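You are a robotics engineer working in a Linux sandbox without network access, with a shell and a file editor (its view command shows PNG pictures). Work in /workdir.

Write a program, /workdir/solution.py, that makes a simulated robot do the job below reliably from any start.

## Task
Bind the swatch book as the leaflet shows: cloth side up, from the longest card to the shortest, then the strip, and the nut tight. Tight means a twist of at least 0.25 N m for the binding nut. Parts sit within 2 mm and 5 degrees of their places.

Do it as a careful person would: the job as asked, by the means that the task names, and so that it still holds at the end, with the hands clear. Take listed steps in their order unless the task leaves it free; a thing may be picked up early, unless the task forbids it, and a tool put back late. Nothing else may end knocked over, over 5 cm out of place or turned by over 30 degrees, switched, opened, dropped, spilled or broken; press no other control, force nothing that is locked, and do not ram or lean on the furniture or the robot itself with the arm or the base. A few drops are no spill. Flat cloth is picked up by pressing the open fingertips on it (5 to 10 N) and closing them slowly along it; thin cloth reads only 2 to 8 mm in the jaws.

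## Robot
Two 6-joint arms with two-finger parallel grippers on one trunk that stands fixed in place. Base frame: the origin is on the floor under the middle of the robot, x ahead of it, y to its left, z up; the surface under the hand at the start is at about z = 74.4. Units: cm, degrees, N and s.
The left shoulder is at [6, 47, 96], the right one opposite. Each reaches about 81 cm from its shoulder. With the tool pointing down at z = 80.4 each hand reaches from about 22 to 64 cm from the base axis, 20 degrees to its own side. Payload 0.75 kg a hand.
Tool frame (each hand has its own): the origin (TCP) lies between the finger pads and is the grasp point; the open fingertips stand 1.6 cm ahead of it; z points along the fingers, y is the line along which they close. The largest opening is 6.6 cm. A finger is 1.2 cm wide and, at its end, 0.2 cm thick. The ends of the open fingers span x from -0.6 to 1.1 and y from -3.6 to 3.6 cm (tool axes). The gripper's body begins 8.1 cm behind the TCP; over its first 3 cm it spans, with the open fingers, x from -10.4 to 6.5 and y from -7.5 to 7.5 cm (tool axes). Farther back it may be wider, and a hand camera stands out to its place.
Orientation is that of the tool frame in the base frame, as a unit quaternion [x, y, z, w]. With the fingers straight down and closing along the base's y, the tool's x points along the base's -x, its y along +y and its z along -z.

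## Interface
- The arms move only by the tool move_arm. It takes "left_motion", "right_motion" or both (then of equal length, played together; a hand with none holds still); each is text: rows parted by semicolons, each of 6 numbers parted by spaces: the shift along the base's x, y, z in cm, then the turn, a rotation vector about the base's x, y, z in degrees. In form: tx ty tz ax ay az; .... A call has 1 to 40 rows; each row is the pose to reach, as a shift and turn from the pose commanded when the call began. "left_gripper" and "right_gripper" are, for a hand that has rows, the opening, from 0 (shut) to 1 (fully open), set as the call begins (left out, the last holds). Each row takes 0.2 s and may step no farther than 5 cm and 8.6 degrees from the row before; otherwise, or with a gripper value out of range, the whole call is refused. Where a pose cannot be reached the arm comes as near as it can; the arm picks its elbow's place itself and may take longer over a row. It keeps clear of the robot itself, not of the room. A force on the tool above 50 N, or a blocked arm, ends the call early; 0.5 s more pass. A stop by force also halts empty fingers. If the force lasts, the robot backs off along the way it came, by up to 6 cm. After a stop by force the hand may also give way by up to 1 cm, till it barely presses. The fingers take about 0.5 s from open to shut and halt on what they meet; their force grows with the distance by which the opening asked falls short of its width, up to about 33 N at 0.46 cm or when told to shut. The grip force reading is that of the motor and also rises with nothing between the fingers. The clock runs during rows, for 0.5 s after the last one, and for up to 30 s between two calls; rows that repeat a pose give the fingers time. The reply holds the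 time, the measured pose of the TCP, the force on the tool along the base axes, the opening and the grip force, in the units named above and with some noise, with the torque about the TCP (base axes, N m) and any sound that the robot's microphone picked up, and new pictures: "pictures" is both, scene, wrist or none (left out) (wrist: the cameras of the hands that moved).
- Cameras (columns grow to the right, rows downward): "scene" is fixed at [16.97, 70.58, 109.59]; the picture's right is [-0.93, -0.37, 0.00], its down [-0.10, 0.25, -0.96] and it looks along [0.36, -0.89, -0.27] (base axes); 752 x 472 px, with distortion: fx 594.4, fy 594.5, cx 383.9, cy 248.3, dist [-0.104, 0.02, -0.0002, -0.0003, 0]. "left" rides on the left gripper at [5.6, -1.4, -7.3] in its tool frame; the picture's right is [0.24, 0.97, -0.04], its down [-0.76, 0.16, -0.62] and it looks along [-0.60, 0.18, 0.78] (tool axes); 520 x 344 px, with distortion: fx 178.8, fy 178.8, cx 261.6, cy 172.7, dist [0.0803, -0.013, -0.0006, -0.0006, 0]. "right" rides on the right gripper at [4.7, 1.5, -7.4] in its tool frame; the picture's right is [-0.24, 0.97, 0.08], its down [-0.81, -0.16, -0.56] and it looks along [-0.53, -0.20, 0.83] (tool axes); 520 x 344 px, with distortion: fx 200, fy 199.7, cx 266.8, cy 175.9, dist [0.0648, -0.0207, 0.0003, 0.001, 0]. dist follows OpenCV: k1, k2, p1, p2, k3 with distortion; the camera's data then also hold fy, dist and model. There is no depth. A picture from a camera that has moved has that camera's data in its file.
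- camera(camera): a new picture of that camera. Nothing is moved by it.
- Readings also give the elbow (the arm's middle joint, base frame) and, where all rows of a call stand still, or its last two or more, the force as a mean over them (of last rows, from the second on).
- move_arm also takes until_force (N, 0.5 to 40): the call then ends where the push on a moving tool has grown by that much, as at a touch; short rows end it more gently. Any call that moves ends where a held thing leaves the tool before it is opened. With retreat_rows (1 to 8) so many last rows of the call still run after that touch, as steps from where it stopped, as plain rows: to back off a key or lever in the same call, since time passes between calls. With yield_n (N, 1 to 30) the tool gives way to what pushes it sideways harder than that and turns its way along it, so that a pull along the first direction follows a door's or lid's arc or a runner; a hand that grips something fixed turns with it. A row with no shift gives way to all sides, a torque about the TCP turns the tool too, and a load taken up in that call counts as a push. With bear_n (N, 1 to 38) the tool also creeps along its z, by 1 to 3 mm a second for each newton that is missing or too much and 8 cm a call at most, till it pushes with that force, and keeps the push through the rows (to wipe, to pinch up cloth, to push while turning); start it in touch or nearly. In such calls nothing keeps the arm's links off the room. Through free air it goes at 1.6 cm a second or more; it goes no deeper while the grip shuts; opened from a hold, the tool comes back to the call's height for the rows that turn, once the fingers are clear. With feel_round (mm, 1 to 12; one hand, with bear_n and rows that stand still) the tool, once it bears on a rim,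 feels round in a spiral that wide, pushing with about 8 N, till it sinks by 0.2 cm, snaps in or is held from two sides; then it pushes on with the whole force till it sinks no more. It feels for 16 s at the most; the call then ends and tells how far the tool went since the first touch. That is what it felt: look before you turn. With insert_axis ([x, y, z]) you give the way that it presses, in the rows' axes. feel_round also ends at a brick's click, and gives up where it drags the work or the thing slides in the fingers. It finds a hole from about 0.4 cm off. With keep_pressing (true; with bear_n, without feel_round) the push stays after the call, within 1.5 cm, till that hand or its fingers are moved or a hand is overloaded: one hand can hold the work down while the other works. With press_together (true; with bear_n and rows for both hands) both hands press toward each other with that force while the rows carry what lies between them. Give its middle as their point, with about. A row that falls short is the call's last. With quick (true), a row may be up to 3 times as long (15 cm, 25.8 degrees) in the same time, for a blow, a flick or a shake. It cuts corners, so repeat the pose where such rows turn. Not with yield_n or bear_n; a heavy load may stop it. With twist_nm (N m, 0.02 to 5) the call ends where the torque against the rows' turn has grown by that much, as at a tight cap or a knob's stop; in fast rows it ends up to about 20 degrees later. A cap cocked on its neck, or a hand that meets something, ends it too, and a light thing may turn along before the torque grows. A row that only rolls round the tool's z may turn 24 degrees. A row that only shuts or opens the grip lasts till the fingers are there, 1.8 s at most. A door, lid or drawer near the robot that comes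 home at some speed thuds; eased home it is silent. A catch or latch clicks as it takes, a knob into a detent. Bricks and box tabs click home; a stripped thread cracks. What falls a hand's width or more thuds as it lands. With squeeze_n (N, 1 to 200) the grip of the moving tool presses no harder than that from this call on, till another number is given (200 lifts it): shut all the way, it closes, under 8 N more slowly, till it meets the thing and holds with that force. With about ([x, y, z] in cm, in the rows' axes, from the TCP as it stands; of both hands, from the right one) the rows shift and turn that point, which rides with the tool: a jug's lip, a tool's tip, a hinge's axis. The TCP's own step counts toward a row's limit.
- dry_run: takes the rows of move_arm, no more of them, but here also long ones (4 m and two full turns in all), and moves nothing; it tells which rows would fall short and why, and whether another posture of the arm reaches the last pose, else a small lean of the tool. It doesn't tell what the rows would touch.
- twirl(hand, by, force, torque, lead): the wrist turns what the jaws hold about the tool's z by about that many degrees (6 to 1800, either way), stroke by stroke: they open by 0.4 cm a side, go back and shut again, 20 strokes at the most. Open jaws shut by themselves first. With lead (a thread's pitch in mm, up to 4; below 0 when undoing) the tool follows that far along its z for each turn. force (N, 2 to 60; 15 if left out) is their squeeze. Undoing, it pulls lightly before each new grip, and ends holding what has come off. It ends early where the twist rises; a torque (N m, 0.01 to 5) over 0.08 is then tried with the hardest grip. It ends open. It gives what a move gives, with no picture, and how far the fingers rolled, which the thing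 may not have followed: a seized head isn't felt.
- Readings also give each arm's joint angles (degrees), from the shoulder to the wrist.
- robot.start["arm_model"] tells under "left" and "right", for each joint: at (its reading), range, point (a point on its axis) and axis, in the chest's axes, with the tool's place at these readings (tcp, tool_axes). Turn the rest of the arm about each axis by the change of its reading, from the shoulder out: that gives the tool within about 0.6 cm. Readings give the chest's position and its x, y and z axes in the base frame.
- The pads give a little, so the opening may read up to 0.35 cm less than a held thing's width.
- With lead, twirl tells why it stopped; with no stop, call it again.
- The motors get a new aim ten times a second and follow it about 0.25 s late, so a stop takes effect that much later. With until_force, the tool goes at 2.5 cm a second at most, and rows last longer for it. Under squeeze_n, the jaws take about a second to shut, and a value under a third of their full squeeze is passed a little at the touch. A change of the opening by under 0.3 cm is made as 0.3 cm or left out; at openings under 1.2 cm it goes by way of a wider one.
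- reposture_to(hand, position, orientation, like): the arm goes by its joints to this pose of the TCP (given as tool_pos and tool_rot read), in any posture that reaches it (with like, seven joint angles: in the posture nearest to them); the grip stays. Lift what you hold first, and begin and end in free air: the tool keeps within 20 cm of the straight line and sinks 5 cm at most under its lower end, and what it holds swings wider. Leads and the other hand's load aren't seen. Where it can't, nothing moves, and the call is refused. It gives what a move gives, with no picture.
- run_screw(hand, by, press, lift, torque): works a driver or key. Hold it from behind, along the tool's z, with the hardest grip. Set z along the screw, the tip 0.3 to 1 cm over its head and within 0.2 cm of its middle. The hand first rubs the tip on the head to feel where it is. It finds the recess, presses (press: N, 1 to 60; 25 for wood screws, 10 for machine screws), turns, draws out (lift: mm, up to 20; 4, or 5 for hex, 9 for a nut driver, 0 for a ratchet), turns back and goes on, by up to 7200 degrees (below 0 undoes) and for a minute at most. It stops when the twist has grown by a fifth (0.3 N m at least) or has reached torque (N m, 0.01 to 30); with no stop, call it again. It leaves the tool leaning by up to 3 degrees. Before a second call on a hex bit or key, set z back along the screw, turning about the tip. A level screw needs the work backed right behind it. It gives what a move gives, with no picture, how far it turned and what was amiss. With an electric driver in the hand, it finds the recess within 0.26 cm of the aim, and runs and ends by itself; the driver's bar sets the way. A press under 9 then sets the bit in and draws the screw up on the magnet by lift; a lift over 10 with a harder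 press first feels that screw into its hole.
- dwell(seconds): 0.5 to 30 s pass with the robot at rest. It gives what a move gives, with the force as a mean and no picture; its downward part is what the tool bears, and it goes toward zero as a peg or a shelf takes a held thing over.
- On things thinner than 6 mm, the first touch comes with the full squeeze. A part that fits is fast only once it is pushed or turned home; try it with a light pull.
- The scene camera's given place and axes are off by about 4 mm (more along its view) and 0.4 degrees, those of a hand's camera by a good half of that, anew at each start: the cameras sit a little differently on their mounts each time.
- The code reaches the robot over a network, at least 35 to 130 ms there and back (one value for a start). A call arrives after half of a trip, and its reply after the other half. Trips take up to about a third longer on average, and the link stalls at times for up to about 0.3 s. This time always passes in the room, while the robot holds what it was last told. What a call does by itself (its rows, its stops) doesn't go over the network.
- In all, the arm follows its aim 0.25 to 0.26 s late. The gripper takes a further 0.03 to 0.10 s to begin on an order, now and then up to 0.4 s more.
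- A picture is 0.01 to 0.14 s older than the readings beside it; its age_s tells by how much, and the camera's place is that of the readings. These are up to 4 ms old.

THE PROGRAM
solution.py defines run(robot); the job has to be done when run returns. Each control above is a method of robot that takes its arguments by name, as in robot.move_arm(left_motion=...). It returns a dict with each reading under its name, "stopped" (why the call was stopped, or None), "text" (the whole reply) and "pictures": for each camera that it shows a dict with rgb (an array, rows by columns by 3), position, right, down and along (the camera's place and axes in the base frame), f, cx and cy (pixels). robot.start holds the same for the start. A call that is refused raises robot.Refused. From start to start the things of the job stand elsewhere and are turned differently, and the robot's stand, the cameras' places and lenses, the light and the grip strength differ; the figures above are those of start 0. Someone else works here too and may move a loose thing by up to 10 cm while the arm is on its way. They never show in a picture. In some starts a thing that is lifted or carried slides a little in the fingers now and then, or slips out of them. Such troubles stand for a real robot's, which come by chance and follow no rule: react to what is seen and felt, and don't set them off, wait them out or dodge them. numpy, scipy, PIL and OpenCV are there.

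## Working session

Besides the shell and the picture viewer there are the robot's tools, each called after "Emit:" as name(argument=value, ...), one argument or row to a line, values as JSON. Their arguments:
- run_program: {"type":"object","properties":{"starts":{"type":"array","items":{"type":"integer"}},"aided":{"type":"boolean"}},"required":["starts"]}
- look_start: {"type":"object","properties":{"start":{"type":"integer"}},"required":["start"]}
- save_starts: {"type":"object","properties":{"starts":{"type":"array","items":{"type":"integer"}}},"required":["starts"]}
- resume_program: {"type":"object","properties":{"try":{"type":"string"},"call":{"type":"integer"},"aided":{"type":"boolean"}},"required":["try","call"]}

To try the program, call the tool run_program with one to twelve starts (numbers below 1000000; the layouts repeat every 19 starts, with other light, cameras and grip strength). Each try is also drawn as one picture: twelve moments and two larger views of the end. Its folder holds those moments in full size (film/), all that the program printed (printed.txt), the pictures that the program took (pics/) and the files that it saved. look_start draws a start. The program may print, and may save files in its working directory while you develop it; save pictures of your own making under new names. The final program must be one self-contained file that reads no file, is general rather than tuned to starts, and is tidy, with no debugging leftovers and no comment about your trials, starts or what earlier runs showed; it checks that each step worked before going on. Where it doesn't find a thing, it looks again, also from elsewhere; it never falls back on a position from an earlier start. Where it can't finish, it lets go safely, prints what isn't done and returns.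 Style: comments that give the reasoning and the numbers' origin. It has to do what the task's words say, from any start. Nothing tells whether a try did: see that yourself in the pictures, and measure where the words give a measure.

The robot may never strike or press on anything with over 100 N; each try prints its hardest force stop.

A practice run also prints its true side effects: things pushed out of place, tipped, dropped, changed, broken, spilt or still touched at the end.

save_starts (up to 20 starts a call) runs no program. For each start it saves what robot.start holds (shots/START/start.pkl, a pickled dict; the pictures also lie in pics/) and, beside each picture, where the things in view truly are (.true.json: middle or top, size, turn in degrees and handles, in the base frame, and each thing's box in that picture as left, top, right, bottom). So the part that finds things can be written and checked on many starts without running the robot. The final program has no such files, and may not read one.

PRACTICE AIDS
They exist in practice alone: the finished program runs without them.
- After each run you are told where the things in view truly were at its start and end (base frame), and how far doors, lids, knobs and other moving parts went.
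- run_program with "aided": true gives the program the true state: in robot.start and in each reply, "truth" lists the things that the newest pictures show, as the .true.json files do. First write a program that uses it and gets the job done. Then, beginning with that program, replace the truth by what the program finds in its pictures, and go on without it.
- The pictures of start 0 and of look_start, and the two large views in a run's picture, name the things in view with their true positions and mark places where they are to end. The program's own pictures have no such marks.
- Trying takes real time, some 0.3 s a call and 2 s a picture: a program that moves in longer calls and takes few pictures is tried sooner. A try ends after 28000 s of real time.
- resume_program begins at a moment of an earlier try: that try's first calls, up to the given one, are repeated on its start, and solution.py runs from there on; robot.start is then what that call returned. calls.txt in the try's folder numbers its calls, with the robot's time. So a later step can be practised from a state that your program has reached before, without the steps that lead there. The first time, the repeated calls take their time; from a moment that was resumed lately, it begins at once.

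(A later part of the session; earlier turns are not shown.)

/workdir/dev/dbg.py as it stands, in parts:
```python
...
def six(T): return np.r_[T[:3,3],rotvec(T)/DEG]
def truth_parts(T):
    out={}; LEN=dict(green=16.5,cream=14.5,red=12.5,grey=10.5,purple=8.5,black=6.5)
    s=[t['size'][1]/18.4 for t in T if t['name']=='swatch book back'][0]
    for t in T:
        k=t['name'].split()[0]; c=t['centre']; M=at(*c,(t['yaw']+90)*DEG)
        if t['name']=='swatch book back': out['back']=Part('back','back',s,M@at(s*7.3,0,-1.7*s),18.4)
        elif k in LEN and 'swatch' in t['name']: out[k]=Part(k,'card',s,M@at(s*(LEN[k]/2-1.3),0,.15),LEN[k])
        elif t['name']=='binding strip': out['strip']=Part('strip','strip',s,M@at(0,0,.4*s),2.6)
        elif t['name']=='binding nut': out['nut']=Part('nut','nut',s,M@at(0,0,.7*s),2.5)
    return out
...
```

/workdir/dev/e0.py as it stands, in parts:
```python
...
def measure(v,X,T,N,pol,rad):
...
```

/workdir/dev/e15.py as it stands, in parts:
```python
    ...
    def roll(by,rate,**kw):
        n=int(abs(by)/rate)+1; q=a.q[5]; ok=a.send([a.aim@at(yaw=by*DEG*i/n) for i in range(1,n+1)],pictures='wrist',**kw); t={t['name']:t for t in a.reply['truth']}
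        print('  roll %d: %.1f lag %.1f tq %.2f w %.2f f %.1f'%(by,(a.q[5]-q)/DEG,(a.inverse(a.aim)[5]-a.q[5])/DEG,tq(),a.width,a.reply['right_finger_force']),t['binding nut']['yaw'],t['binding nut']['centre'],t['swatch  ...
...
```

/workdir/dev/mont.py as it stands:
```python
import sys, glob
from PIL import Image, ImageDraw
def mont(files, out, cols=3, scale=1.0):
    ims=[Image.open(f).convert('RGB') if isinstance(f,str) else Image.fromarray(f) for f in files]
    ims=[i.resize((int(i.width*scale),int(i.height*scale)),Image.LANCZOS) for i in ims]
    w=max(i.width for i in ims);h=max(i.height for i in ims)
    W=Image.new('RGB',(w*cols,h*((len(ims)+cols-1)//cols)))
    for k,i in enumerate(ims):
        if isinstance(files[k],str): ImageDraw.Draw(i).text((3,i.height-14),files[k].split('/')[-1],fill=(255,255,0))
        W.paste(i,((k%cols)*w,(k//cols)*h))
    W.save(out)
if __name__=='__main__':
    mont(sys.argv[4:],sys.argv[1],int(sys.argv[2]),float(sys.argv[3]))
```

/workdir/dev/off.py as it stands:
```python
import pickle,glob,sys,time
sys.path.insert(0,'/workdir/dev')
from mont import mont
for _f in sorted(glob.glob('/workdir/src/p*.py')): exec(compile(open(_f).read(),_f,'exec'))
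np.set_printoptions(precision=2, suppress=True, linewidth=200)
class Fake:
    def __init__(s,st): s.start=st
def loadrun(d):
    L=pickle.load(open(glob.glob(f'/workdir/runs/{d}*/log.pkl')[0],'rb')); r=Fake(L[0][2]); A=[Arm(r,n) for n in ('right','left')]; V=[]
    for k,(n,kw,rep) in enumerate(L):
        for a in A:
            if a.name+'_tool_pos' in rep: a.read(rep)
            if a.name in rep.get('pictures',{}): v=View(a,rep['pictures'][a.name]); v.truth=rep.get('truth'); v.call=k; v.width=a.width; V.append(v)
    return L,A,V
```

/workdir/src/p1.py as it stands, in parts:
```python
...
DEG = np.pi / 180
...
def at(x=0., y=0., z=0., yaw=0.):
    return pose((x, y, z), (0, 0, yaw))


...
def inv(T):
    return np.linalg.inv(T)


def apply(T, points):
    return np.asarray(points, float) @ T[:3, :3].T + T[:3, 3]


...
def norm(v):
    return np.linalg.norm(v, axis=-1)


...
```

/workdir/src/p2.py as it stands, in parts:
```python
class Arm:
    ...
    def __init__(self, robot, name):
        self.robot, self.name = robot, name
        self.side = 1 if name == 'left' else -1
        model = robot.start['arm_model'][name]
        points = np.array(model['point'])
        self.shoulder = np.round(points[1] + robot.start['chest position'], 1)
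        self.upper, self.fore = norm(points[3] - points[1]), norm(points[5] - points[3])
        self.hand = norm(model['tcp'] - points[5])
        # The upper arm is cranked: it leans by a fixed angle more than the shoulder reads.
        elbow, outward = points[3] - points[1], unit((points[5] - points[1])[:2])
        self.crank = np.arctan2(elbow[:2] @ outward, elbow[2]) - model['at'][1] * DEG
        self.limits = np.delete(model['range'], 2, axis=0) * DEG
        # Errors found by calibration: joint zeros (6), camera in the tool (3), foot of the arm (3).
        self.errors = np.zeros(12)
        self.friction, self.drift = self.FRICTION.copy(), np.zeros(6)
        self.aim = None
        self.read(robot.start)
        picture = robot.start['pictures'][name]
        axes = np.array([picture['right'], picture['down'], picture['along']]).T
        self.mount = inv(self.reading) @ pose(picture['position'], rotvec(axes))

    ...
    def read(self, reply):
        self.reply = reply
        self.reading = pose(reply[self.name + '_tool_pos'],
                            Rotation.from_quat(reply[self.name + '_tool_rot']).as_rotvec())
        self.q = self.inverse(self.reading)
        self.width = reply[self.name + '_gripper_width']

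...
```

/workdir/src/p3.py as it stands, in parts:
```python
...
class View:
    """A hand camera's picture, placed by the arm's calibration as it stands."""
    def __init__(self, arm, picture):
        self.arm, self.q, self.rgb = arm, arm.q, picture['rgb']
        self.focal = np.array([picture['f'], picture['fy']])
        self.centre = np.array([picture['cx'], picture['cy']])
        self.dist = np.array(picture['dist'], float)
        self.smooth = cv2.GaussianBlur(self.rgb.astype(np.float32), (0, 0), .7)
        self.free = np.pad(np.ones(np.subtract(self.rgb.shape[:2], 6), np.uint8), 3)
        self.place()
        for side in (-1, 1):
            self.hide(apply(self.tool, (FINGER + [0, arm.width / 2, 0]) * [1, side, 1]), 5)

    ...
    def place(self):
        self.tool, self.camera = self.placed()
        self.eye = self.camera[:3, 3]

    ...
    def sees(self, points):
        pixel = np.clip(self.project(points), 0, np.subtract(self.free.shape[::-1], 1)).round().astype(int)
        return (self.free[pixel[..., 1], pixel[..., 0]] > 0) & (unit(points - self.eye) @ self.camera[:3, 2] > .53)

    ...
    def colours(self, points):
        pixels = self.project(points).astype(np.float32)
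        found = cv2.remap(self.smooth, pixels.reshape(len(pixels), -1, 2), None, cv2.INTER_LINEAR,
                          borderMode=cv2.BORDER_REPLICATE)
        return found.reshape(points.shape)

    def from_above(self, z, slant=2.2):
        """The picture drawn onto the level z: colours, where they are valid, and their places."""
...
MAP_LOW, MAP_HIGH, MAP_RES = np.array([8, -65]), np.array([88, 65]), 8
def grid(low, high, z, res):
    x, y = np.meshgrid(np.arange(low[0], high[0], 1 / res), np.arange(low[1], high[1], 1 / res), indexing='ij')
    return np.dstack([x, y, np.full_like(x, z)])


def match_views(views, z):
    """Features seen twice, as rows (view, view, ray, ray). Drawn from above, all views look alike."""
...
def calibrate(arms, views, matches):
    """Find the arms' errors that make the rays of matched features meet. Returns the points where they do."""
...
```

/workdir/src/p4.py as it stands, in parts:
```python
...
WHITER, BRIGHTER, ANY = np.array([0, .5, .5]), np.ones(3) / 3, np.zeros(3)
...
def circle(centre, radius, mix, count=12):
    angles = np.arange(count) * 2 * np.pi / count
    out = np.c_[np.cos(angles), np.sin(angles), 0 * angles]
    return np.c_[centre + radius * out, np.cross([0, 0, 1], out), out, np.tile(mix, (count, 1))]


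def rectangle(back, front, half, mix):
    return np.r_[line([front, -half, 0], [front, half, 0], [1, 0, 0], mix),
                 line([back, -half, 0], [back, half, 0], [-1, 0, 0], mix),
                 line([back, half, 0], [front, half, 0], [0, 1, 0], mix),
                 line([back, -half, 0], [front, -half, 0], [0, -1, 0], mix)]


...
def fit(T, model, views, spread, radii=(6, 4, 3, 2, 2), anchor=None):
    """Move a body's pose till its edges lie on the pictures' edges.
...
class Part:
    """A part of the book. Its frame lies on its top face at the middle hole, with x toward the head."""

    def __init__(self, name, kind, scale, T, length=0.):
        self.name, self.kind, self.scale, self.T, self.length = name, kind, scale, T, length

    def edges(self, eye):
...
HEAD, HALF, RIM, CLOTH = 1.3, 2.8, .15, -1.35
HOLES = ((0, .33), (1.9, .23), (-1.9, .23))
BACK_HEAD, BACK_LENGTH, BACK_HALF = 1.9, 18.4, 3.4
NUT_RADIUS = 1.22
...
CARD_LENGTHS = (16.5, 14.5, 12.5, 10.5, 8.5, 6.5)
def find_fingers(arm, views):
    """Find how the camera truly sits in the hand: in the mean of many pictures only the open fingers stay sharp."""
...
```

```bash
cd /workdir; cd dev; cat > sv.py <<'E'
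from off import *
import os
from lay import layout
exec(open('/workdir/dev/dbg.py').read())
def load(k):
    L,A,V=loadrun('02?_start%d'%(k+38)); f='/workdir/v/cal_%d.pkl'%k
    if not os.path.exists(f):
        sh=[find_fingers(a,[v for v in V if v.arm is a]) for a in A]; P=calibrate(A,V,match_views(V,76))
        pickle.dump(([a.errors for a in A],P,sh),open(f,'wb'))
    E,P,sh=pickle.load(open(f,'rb'))
    for a,e in zip(A,E): a.errors=e
    for v in V: v.place()
    T={}
    for n,kw,r in L:
        for t in r.get('truth',[]): T[t['name'],tuple(t['centre'])]=t
    load.things=list(T.values()); load.sh=sh
    return A,V,truth_parts(load.things),P
if __name__=='__main__':
    ims=[]
    for k in range(19):
        t0=time.time(); A,V,T,P=load(k); tz=T['back'].T[2,3]-T['back'].thick
        E=np.array([fit(p.T,p.edges,V,[1,1,.5,.01,.01,.1,.03])[0][:3,3]-p.T[:3,3] for p in T.values()])
        print(k,len(P),'%.2f'%(np.median(P[:,2])-tz),np.array(load.sh),E.mean(0),E.std(0),'%.1fs'%(time.time()-t0))
        g=grid(MAP_LOW,MAP_HIGH,tz+E[:,2].mean(),3)
        C=np.array([np.where(v.sees(g)[...,None],v.colours(g),np.nan) for v in V]); ims.append(np.nan_to_num(np.nanmedian(C,0)).astype(np.uint8)[::-1,::-1])
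    mont(ims,'/workdir/v/a.png',4)
E
python sv.py 2>/dev/null
```

```text
0 669 2.05 [1. 1.] [-0.07  0.08  0.  ] [0.09 0.06 0.06] 6.9s
1 894 1.90 [1. 1.] [-0.3   0.08 -0.13] [0.06 0.03 0.1 ] 6.9s
2 550 1.91 [1. 1.] [ 0.39 -0.22 -0.09] [0.17 0.09 0.05] 7.6s
3 588 1.83 [1. 1.] [ 0.16  0.13 -0.09] [0.11 0.05 0.17] 7.2s
4 731 2.00 [1. 1.] [ 0.32 -0.06  0.06] [0.03 0.04 0.07] 6.7s
5 697 1.68 [0.98 1.  ] [-0.09  0.09 -0.19] [0.15 0.06 0.06] 7.1s
6 895 2.07 [1. 1.] [0.17 0.06 0.21] [0.08 0.05 0.09] 7.4s
7 671 1.74 [1. 1.] [ 0.46  0.17 -0.05] [0.09 0.09 0.07] 7.5s
8 1118 1.96 [1. 1.] [0.33 0.05 0.06] [0.04 0.03 0.09] 7.8s
9 653 1.97 [1. 1.] [ 0.08 -0.01  0.08] [0.08 0.1  0.08] 6.6s
10 538 2.16 [1. 1.] [ 0.21 -0.05  0.17] [0.05 0.07 0.12] 6.3s
11 1017 2.03 [1. 1.] [-0.2   0.04  0.06] [0.05 0.05 0.04] 7.0s
12 815 1.98 [1.   0.93] [ 0.15  0.06 -0.05] [0.05 0.1  0.05] 7.1s
13 589 1.80 [1. 1.] [-0.27  0.04 -0.04] [0.05 0.08 0.06] 6.3s
14 495 2.07 [1. 1.] [-0.11  0.02  0.17] [0.04 0.03 0.08] 6.6s
15 611 1.84 [0.93 1.  ] [-0.01  0.14 -0.08] [0.04 0.05 0.1 ] 6.4s
16 793 1.88 [1.   0.98] [-0.31  0.09 -0.01] [0.08 0.04 0.09] 6.7s
17 809 1.90 [1. 1.] [ 0.21 -0.07  0.06] [0.07 0.03 0.2 ] 6.5s
18 813 2.16 [1. 1.] [0.05 0.03 0.07] [0.1  0.08 0.06] 6.4s
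```

View /workdir/v/a.png

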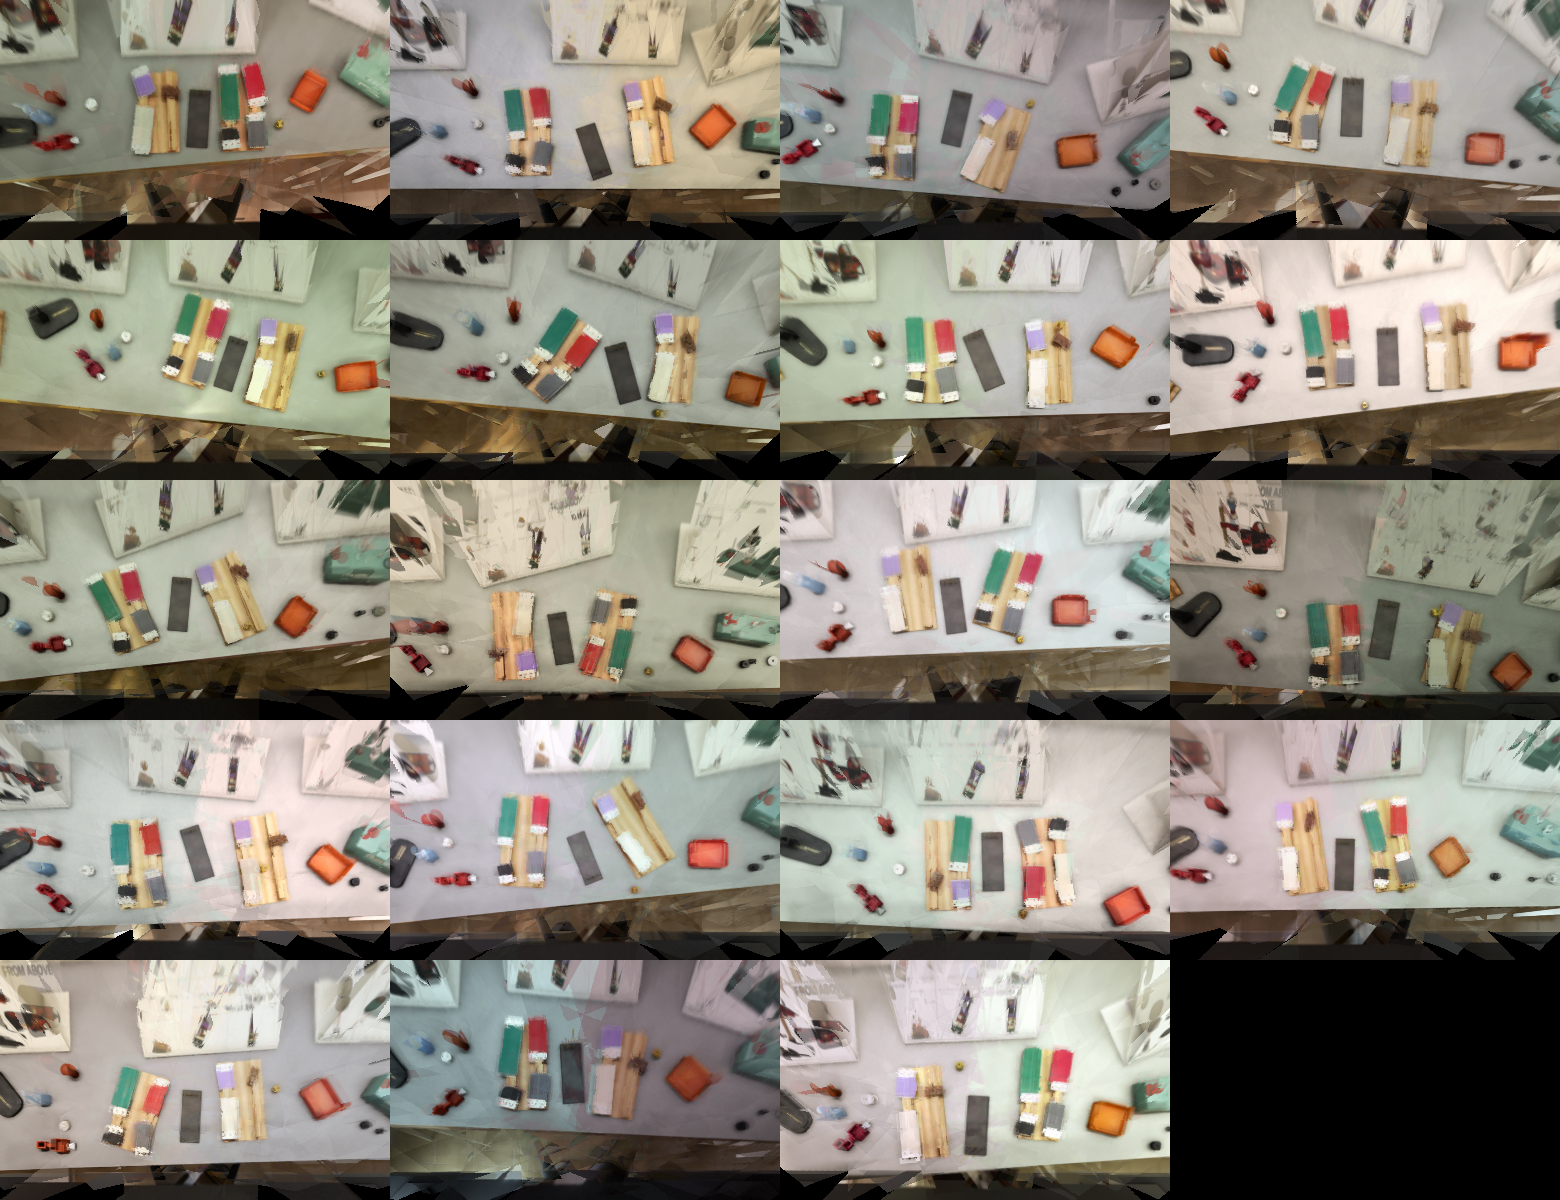

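```bash
cd /workdir && python - <<'E'
s=open('src/p3.py').read()
s=s.replace("(0, 0), .7)\n","(0, 0), .7) * arm.balance\n")
open('src/p3.py','w').write(s)
s=open('src/p2.py').read()
s=s.replace("        self.aim = None\n","        self.aim, self.balance = None, np.ones(3, np.float32)\n")
open('src/p2.py','w').write(s)
E
cat > src/p5.py <<'E'


TABLE_GREY = 170


def balance_colours(arm, views, z):
    """Scale a camera's channels so that the table, which fills most of its view, is a standard grey."""
    points = grid((32, -50), (62, 50), z, .5)
    arm.balance = TABLE_GREY / np.median(np.concatenate([v.colours(points)[v.sees(points)] for v in views]), 0)
    for view in views:
        view.smooth *= arm.balance


def consensus(views, points, measure=View.colours, best=5):
    """The median of a measure over those views that see each point best; zero where none sees it."""
    values = np.array([measure(v, points) for v in views])
    detail = np.array([v.sees(points) * (v.eye[2] - points[..., 2]) / norm(v.eye - points) ** 2 for v in views])
    used = (detail > 0) & (detail >= np.sort(detail, 0)[-best:][0])
    ranked = np.sort(np.where(used[..., None], values, np.inf), 0)
    middle = np.take_along_axis(ranked, used.sum(0)[None, ..., None] // 2, 0)[0]
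    return np.where(np.isfinite(middle), middle, 0)


def brassiness(colours):
    """Near 0.5 for brass, 0 for what is grey, and low for what is red or dark."""
    red, green, blue = np.moveaxis(colours, -1, 0)
    return (np.minimum(red, green) - blue) / (red + 25)


def blur(image, sigma):
    return cv2.GaussianBlur(image.astype(np.float32), (0, 0), sigma)


def shifted(image, offset):
    return np.roll(image, -np.round(offset).astype(int), (0, 1))


def peaks(score, radius, least):
    top = (score >= cv2.dilate(score, np.ones((2 * radius + 1,) * 2))) & (score > least)
    return sorted(zip(*np.nonzero(top)), key=lambda cell: -score[cell])


def nearest_views(views, point, count=6):
    return sorted((v for v in views if v.sees(point)), key=lambda v: norm(v.eye - point))[:count]


def find_back(views, z):
    """The back is a dark rectangle with a brighter table on all four sides and brass posts at one end."""
    points = grid(MAP_LOW, MAP_HIGH, z, 2)
    light = blur(np.log(consensus(views, points).max(-1) + 20), 1)
    rim = rectangle(-BACK_LENGTH / 2, BACK_LENGTH / 2, BACK_HALF, ANY)[::5]
    yaws, scores = np.arange(0, 180, 6) * DEG, []
    for yaw in yaws:
        inner, outer = (np.array([shifted(light, 2 * p[:2]) for p in apply(at(yaw=yaw), rim[:, :3] + d * rim[:, 6:9])])
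                        for d in (-1.2, 1.2))
        scores.append(np.percentile(outer, 20, 0) - np.percentile(inner, 90, 0))
    found = []
    for cell in peaks(np.max(scores, 0), 8, .15)[:4]:
        ends = [at(*points[cell], yaws[np.argmax(scores, 0)[cell]] + turn) @ at(BACK_LENGTH / 2 - BACK_HEAD)
                for turn in (0, np.pi)]
        for T in ends:
            back = Part('back', 1., T)
            for radii in ((14, 10, 6, 4), (3, 2, 2)):
                back.T, growth, share, _ = fit(back.T, back.edges, views, [1, 1, 1, 1e-4, 1e-4, .1, .05], radii)
                back.scale *= 1 + growth
            posts = apply(back.T, [[0, y * back.scale, h] for y, _ in HOLES for h in (.5, 1, 1.5, 2)])
            brass = np.mean([brassiness(v.colours(posts)).mean() for v in nearest_views(views, posts[0])] or [0])
            if share > .6:
                found.append((brass, back))
    print('back', [(round(float(b), 2), round(p.scale, 3)) for b, p in found])  #DBG
    return max(found, key=lambda f: f[0])[1] if found else None


def dark_spots(image):
    grey = np.log(image[..., 1:].mean(-1) + 15)
    return blur(grey, .42 * MAP_RES) - blur(grey, .12 * MAP_RES)


def hole_rows(view, z, scale):
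    """Poses at which three dark spots stand in a row, as in a card's head and in the strip."""
    image, valid, points = view.from_above(z, 1.9)
    spots = dark_spots(image) * valid
    wide = cv2.dilate(spots, np.ones((3, 3)))
    yaws, scores = np.arange(0, 180, 5) * DEG, []
    for yaw in yaws:
        def around(source, x, y):
            return shifted(source, apply(at(yaw=yaw), [x, y, 0])[:2] * scale * MAP_RES)
        holes = np.min([around(wide if y else spots, 0, y) for y, _ in HOLES], 0)
        between = np.max([around(spots, 0, y / 2) for y, _ in HOLES[1:]], 0)
        scores.append(np.minimum(holes - between, 2 * holes))
    score, best = np.max(scores, 0), np.argmax(scores, 0)
    return [(score[c], at(*points[c], yaws[best[c]])) for c in peaks(score, MAP_RES, .03)[:25]]


def brass_rings(view, z, scale):
    """Poses at which a dark spot lies in a ring of brass."""
    image, valid, points = view.from_above(z, 1.9)
    brass = brassiness(image) * valid
    ring = np.percentile([shifted(brass, p[:2] * MAP_RES) for p in circle([0, 0, 0], .75 * scale, ANY)], 25, 0)
    spots = dark_spots(image)
    alone = spots - np.max([shifted(spots, p[:2] * MAP_RES) for p in circle([0, 0, 0], .65 * scale, ANY)], 0)
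    score = (np.clip(ring, 0, .4) * alone).astype(np.float32)
    return [(score[c], at(*points[c])) for c in peaks(score, MAP_RES, .01)[:4]]
E
python - <<'E'
s=open('/workdir/src/p4.py').read()
s=s.replace("""    def __init__(self, name, kind, scale, T, length=0.):
        self.name, self.kind, self.scale, self.T, self.length = name, kind, scale, T, length
""","""    def __init__(self, kind, scale, T, length=None):
        self.kind, self.scale, self.T = kind, scale, T
        self.length = length or {'back': BACK_LENGTH, 'strip': 2 * HEAD, 'nut': 2 * NUT_RADIUS}[kind]
        self.name = 'card %d' % (CARD_LENGTHS.index(length) + 1) if kind == 'card' else kind
""")
open('/workdir/src/p4.py','w').write(s)
s=open('/workdir/dev/dbg.py').read()
s=s.replace("Part('back','back'","Part('back'").replace("Part(k,'card'","Part('card'").replace("Part('strip','strip'","Part('strip'").replace("Part('nut','nut'","Part('nut'")
open('/workdir/dev/dbg.py','w').write(s)
E
cd dev; cat > a16.py <<'E'
from sv import *
for k in range(int(sys.argv[1]),19,2):
    A,V,T,P=load(k); z=np.median(P[:,2]); t0=time.time()
    for a in A: balance_colours(a,[v for v in V if v.arm is a],z-2)
    b=find_back(V,z-1.5); print(k,six(inv(T['back'].T)@b.T),'%.3f'%(b.scale-T['back'].scale),'%.1fs'%(time.time()-t0)); t0=time.time()
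    C=[c for v in V for c in hole_rows(v,z,b.scale)]; N=[c for v in V for c in brass_rings(v,z,b.scale)]
    for CC,names in ((C,[n for n in T if n not in('back','nut')]),(N,['nut'])):
        S=np.array([c[0] for c in CC]); X=np.array([c[1][:2,3] for c in CC]); rest=np.ones(len(S),bool); out=[]
        for n in names:
            m=norm(X-T[n].T[:2,3])<(1.6 if n=='nut' else 1.1); rest&=~m; out.append('%s %d %.2f'%(n[:5],m.sum(),S[m].max() if m.any() else 0))
        print('   ',', '.join(out),'| false',rest.sum(),np.sort(S[rest])[::-1][:4],'%.1fs'%(time.time()-t0))
E
export OMP_NUM_THREADS=1; python a16.py 0 > /tmp/o0 2>&1 & python a16.py 1 > /tmp/o1 2>&1; wait; cat /tmp/o0 /tmp/o1
```

```text
back [(-0.05, np.float64(1.029)), (0.22, np.float64(1.029))]
0 [-0.15  0.12  0.1   0.    0.    0.37] -0.004 2.2s
    green 4 0.17, cream 9 0.59, red 5 0.64, grey 5 0.69, purpl 3 0.25, black 6 0.59, strip 8 0.66 | false 460 [0.69 0.63 0.63 0.6 ] 5.9s
    nut 5 0.64 | false 61 [0.14 0.09 0.08 0.07] 5.9s
back [(-0.04, np.float64(0.978)), (0.15, np.float64(0.978))]
2 [ 0.44  0.04 -0.01 -0.   -0.    0.81] -0.000 2.4s
    green 9 0.28, cream 5 0.26, red 5 0.31, grey 11 0.47, purpl 7 0.40, black 4 0.45, strip 8 0.53 | false 449 [0.7  0.67 0.64 0.63] 6.7s
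    nut 6 0.29 | false 64 [0.05 0.05 0.04 0.04] 6.7s
back [(-0.05, np.float64(0.948)), (0.18, np.float64(0.948))]
4 [ 0.32 -0.02  0.09 -0.   -0.   -0.03] -0.003 2.1s
    green 10 0.34, cream 7 0.52, red 1 0.29, grey 8 0.45, purpl 4 0.58, black 9 0.43, strip 9 0.74 | false 452 [0.65 0.57 0.53 0.51] 6.5s
    nut 4 0.53 | false 57 [0.11 0.07 0.06 0.06] 6.5s
back [(0.29, np.float64(1.06)), (0.02, np.float64(1.06))]
6 [ 0.19 -0.09  0.34 -0.   -0.   -0.23] 0.000 2.5s
    green 7 0.46, cream 6 1.00, red 9 0.45, grey 7 0.50, purpl 4 0.42, black 9 0.50, strip 8 0.99 | false 450 [0.81 0.77 0.76 0.74] 7.6s
    nut 4 0.42 | false 51 [0.49 0.18 0.13 0.1 ] 7.6s
back [(-0.02, np.float64(0.961)), (0.23, np.float64(0.961))]
8 [ 0.29  0.04  0.1  -0.   -0.   -0.14] -0.001 2.2s
    green 3 0.50, cream 8 0.56, red 4 0.38, grey 10 0.73, purpl 6 0.56, black 9 0.50, strip 6 0.65 | false 454 [0.81 0.79 0.77 0.75] 5.2s
    nut 12 0.56 | false 61 [0.05 0.05 0.05 0.04] 5.2s
back [(0.23, np.float64(0.986)), (-0.01, np.float64(0.986)), (-0.02, np.float64(1.769)), (-0.01, np.float64(1.77))]
10 [ 0.18 -0.19  0.13 -0.   -0.   -0.29] 0.002 2.1s
    green 1 0.16, cream 5 0.31, red 6 0.33, grey 8 0.42, purpl 2 0.25, black 5 0.38, strip 6 0.41 | false 467 [0.77 0.69 0.58 0.57] 5.9s
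    nut 11 0.52 | false 58 [0.05 0.05 0.05 0.04] 5.9s
back [(0.24, np.float64(0.973)), (-0.03, np.float64(0.973))]
12 [ 0.17 -0.11  0.02 -0.   -0.   -0.55] 0.001 1.9s
    green 7 0.60, cream 7 0.41, red 4 0.28, grey 7 0.36, purpl 5 0.30, black 6 0.39, strip 8 0.71 | false 456 [0.69 0.6  0.59 0.58] 6.3s
    nut 7 0.48 | false 60 [0.13 0.12 0.1  0.08] 6.3s
back [(0.19, np.float64(1.053)), (-0.01, np.float64(1.053)), (0.0, np.float64(1.003)), (0.0, np.float64(1.004))]
14 [-0.08 -0.03  0.3   0.   -0.   -0.66] -0.001 2.4s
    green 6 0.27, cream 2 0.29, red 10 0.48, grey 10 0.28, purpl 6 0.53, black 6 0.49, strip 9 0.78 | false 451 [0.7  0.63 0.58 0.58] 5.9s
    nut 4 0.33 | false 45 [0.11 0.09 0.09 0.07] 5.9s
back [(0.31, np.float64(0.945)), (0.04, np.float64(0.945)), (0.03, np.float64(1.648))]
16 [-0.31  0.04  0.06 -0.    0.    0.12] -0.000 2.2s
    green 7 0.74, cream 4 0.40, red 12 0.45, grey 7 0.59, purpl 5 0.40, black 5 0.44, strip 5 0.52 | false 455 [0.91 0.75 0.72 0.67] 6.3s
    nut 9 0.43 | false 63 [0.12 0.1  0.08 0.06] 6.3s
back [(0.15, np.float64(1.06)), (0.0, np.float64(1.06)), (0.0, np.float64(1.01)), (0.0, np.float64(1.009))]
18 [-0.11 -0.12  0.23  0.   -0.   -0.5 ] -0.005 2.0s
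    green 7 0.46, cream 2 0.46, red 5 0.30, grey 6 0.52, purpl 6 0.45, black 8 0.42, strip 9 0.99 | false 457 [0.69 0.65 0.59 0.58] 6.5s
    nut 11 0.46 | false 57 [0.08 0.08 0.08 0.08] 6.5s
back [(-0.01, np.float64(0.977)), (0.22, np.float64(0.977))]
1 [ 0.23 -0.14 -0.13 -0.   -0.   -0.29] -0.001 2.4s
    green 6 0.39, cream 7 0.48, red 6 0.46, grey 9 0.44, purpl 7 0.42, black 9 0.51, strip 4 0.66 | false 452 [0.71 0.69 0.69 0.69] 6.7s
    nut 8 0.40 | false 58 [0.15 0.1  0.08 0.07] 6.7s
back [(0.16, np.float64(1.037)), (-0.01, np.float64(1.037))]
3 [ 0.13  0.08 -0.04 -0.    0.   -0.32] -0.001 2.5s
    green 3 0.32, cream 8 0.28, red 2 0.27, grey 8 0.34, purpl 4 0.30, black 6 0.43, strip 7 0.59 | false 462 [0.6  0.59 0.55 0.55] 6.7s
    nut 8 0.42 | false 56 [0.3  0.14 0.11 0.1 ] 6.7s
back [(0.33, np.float64(1.064)), (-0.01, np.float64(1.064)), (-0.03, np.float64(1.552))]
5 [-0.1   0.15 -0.15  0.   -0.    0.22] -0.001 2.4s
    green 7 0.52, cream 5 0.58, red 9 0.39, grey 8 0.42, purpl 2 0.52, black 6 0.59, strip 5 0.72 | false 458 [0.72 0.72 0.69 0.64] 6.6s
    nut 3 0.34 | false 52 [0.1  0.08 0.07 0.07] 6.6s
back [(0.19, np.float64(1.018)), (-0.01, np.float64(1.018))]
7 [ 0.39  0.05  0.09 -0.   -0.   -0.  ] -0.003 2.4s
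    green 2 0.19, cream 7 0.23, red 3 0.30, grey 8 0.33, purpl 3 0.22, black 9 0.45, strip 11 0.50 | false 457 [0.64 0.63 0.61 0.6 ] 6.8s
    nut 6 0.25 | false 59 [0.07 0.06 0.04 0.04] 6.8s
back [(0.22, np.float64(0.926)), (0.01, np.float64(0.926))]
9 [ 0.09 -0.06  0.24  0.   -0.   -0.53] -0.003 2.0s
    green 3 0.55, cream 3 0.44, red 5 0.63, grey 10 0.49, purpl 4 0.76, black 8 0.66, strip 2 0.69 | false 465 [0.82 0.8  0.7  0.68] 5.3s
    nut 7 0.45 | false 54 [0.05 0.05 0.04 0.04] 5.3s
back [(0.03, np.float64(1.051)), (0.31, np.float64(1.051))]
11 [-0.15  0.12  0.03 -0.    0.    0.6 ] 0.002 2.2s
    green 8 0.79, cream 9 0.64, red 7 0.58, grey 3 0.52, purpl 5 0.60, black 5 0.69, strip 5 0.87 | false 458 [0.85 0.85 0.8  0.78] 6.6s
    nut 10 0.61 | false 61 [0.09 0.07 0.07 0.06] 6.6s
back [(-0.04, np.float64(0.928)), (0.14, np.float64(0.928))]
13 [ 0.15 -0.13 -0.01  0.   -0.    0.42] -0.002 2.1s
    green 5 0.34, cream 6 0.38, red 5 0.37, grey 11 0.37, purpl 3 0.41, black 6 0.38, strip 3 0.42 | false 461 [0.74 0.66 0.57 0.53] 6.0s
    nut 9 0.41 | false 47 [0.05 0.04 0.04 0.04] 6.0s
back [(0.23, np.float64(0.929)), (0.02, np.float64(0.929))]
15 [-0.12  0.15  0.08  0.    0.    0.46] -0.006 2.3s
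    green 6 0.27, cream 7 0.42, red 7 0.33, grey 5 0.35, purpl 6 0.33, black 6 0.48, strip 5 0.59 | false 458 [0.71 0.7  0.68 0.68] 5.9s
    nut 9 0.55 | false 62 [0.06 0.06 0.06 0.05] 5.9s
back [(0.17, np.float64(1.067)), (-0.05, np.float64(1.067))]
17 [ 0.14 -0.07  0.15 -0.   -0.    0.38] -0.003 2.0s
    green 2 0.35, cream 7 0.47, red 5 0.46, grey 11 0.60, purpl 4 0.45, black 9 0.58, strip 5 0.97 | false 457 [0.84 0.71 0.71 0.69] 6.2s
    nut 6 0.29 | false 70 [0.06 0.04 0.03 0.03] 6.2s
```

```bash
cd /workdir && python - <<'E'
s=open('src/p5.py').read()
s=s[:s.index("def dark_spots")]+'''def dark_spots(image):
    """By how much each place is darker than the whole of a ring of 0.6 cm radius round it."""
    grey = blur(np.log(image[..., 1:].mean(-1) + 15), .1 * MAP_RES)
    return cv2.erode(grey, cv2.circle(np.zeros((11, 11), np.uint8), (5, 5), round(.6 * MAP_RES), 1)) - grey


def hole_rows(view, z, scale):
    """Poses at which three dark spots stand in a row, as in a card's head and in the strip."""
    image, valid, points = view.from_above(z, 1.9)
    spots = dark_spots(image) * valid
    wide = cv2.dilate(spots, np.ones((3, 3)))
    yaws = np.arange(0, 180, 4) * DEG
    scores = [np.min([shifted(wide if y else spots, at(yaw=yaw)[:2, 1] * y * scale * MAP_RES) for y, _ in HOLES], 0)
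              for yaw in yaws]
    score, best = np.max(scores, 0), np.argmax(scores, 0)
    return [(score[c], at(*points[c], yaws[best[c]])) for c in peaks(score, MAP_RES, .03)[:25]]


def brass_rings(view, z, scale):
    """Poses at which a dark spot lies in a ring of brass."""
    image, valid, points = view.from_above(z, 1.9)
    brass = brassiness(image) * valid
    ring = np.percentile([shifted(brass, p[:2] * MAP_RES) for p in circle([0, 0, 0], .75 * scale, ANY)], 25, 0)
    score = (np.clip(ring, 0, .4) * dark_spots(image)).astype(np.float32)
    return [(score[c], at(*points[c])) for c in peaks(score, MAP_RES, .01)[:4]]
'''
open('src/p5.py','w').write(s)
E
cd dev; export OMP_NUM_THREADS=1; python a16.py 0 > /tmp/o0 2>&1 & python a16.py 1 > /tmp/o1 2>&1; wait; cat /tmp/o0 /tmp/o1 | grep '^  '
```

```text
    green 5 0.26, cream 41 0.73, red 15 0.83, grey 16 0.70, purpl 11 0.28, black 20 0.60, strip 33 0.74 | false 58 [0.18 0.17 0.17 0.13] 5.8s
    nut 5 0.72 | false 53 [0.17 0.12 0.1  0.1 ] 5.8s
    green 31 0.34, cream 36 0.32, red 26 0.38, grey 28 0.57, purpl 28 0.50, black 13 0.56, strip 23 0.54 | false 76 [0.52 0.52 0.52 0.23] 6.0s
    nut 5 0.33 | false 56 [0.05 0.05 0.04 0.04] 6.0s
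    green 40 0.40, cream 22 0.66, red 8 0.23, grey 52 0.56, purpl 20 0.69, black 32 0.30, strip 21 0.77 | false 57 [0.24 0.24 0.16 0.16] 5.3s
    nut 4 0.65 | false 55 [0.13 0.09 0.09 0.08] 5.3s
    green 15 0.41, cream 23 1.25, red 22 0.53, grey 17 0.62, purpl 11 0.52, black 20 0.55, strip 27 1.13 | false 73 [0.22 0.19 0.19 0.19] 6.6s
    nut 3 0.46 | false 45 [0.53 0.22 0.16 0.14] 6.6s
    green 21 0.62, cream 32 0.61, red 16 0.46, grey 21 0.87, purpl 25 0.66, black 24 0.63, strip 28 0.69 | false 113 [0.36 0.33 0.16 0.16] 4.8s
    nut 14 0.65 | false 57 [0.07 0.06 0.05 0.05] 4.8s
    green 6 0.18, cream 15 0.39, red 12 0.39, grey 21 0.48, purpl 15 0.28, black 29 0.46, strip 23 0.41 | false 66 [0.27 0.27 0.24 0.24] 5.7s
    nut 10 0.61 | false 49 [0.07 0.06 0.06 0.05] 5.7s
    green 14 0.74, cream 9 0.52, red 4 0.30, grey 15 0.43, purpl 9 0.34, black 12 0.48, strip 30 0.78 | false 76 [0.35 0.35 0.35 0.35] 5.3s
    nut 7 0.57 | false 50 [0.16 0.14 0.12 0.11] 5.3s
    green 24 0.31, cream 8 0.33, red 21 0.62, grey 31 0.37, purpl 7 0.60, black 10 0.62, strip 34 0.68 | false 75 [0.31 0.17 0.17 0.12] 5.5s
    nut 6 0.38 | false 41 [0.13 0.13 0.11 0.09] 5.5s
    green 18 0.90, cream 10 0.49, red 16 0.52, grey 12 0.70, purpl 11 0.49, black 19 0.53, strip 5 0.53 | false 136 [0.35 0.35 0.35 0.35] 6.0s
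    nut 9 0.52 | false 58 [0.16 0.13 0.12 0.12] 6.0s
    green 15 0.54, cream 4 0.54, red 17 0.37, grey 32 0.41, purpl 21 0.55, black 20 0.54, strip 25 1.13 | false 100 [0.44 0.44 0.44 0.44] 6.5s
    nut 11 0.57 | false 51 [0.12 0.11 0.1  0.09] 6.5s
    green 11 0.45, cream 13 0.56, red 8 0.52, grey 22 0.53, purpl 13 0.50, black 16 0.55, strip 20 0.67 | false 114 [0.46 0.39 0.39 0.39] 6.0s
    nut 8 0.47 | false 55 [0.19 0.13 0.12 0.1 ] 6.0s
    green 24 0.38, cream 19 0.32, red 22 0.31, grey 10 0.42, purpl 25 0.34, black 19 0.54, strip 30 0.62 | false 29 [0.19 0.17 0.17 0.17] 5.7s
    nut 7 0.48 | false 46 [0.35 0.17 0.14 0.13] 5.7s
    green 12 0.59, cream 22 0.73, red 28 0.41, grey 22 0.51, purpl 4 0.66, black 13 0.60, strip 20 0.81 | false 68 [0.18 0.18 0.18 0.18] 5.6s
    nut 3 0.43 | false 45 [0.14 0.09 0.09 0.08] 5.6s
    green 6 0.18, cream 19 0.28, red 13 0.33, grey 35 0.40, purpl 19 0.24, black 13 0.52, strip 2 0.19 | false 63 [0.27 0.27 0.19 0.19] 5.9s
    nut 6 0.34 | false 41 [0.08 0.06 0.05 0.04] 5.9s
    green 7 0.67, cream 19 0.55, red 11 0.80, grey 22 0.60, purpl 16 0.81, black 12 0.82, strip 12 0.85 | false 118 [0.57 0.57 0.34 0.34] 5.2s
    nut 7 0.53 | false 46 [0.08 0.08 0.07 0.07] 5.2s
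    green 12 0.91, cream 33 0.78, red 14 0.73, grey 7 0.60, purpl 20 0.75, black 5 0.81, strip 23 0.94 | false 130 [0.55 0.29 0.29 0.29] 6.8s
    nut 10 0.66 | false 53 [0.11 0.11 0.11 0.09] 6.8s
    green 34 0.40, cream 17 0.44, red 11 0.42, grey 28 0.44, purpl 10 0.52, black 13 0.43, strip 22 0.38 | false 48 [0.38 0.38 0.31 0.26] 5.4s
    nut 9 0.49 | false 45 [0.07 0.06 0.05 0.05] 5.4s
    green 32 0.34, cream 15 0.50, red 21 0.40, grey 28 0.44, purpl 15 0.39, black 15 0.58, strip 20 0.52 | false 74 [0.35 0.35 0.16 0.15] 5.7s
    nut 7 0.64 | false 58 [0.09 0.08 0.08 0.07] 5.7s
    green 6 0.44, cream 24 0.59, red 8 0.56, grey 30 0.67, purpl 27 0.55, black 30 0.66, strip 15 1.16 | false 87 [0.55 0.55 0.55 0.55] 5.9s
    nut 6 0.34 | false 48 [0.04 0.03 0.03 0.02] 5.9s
```

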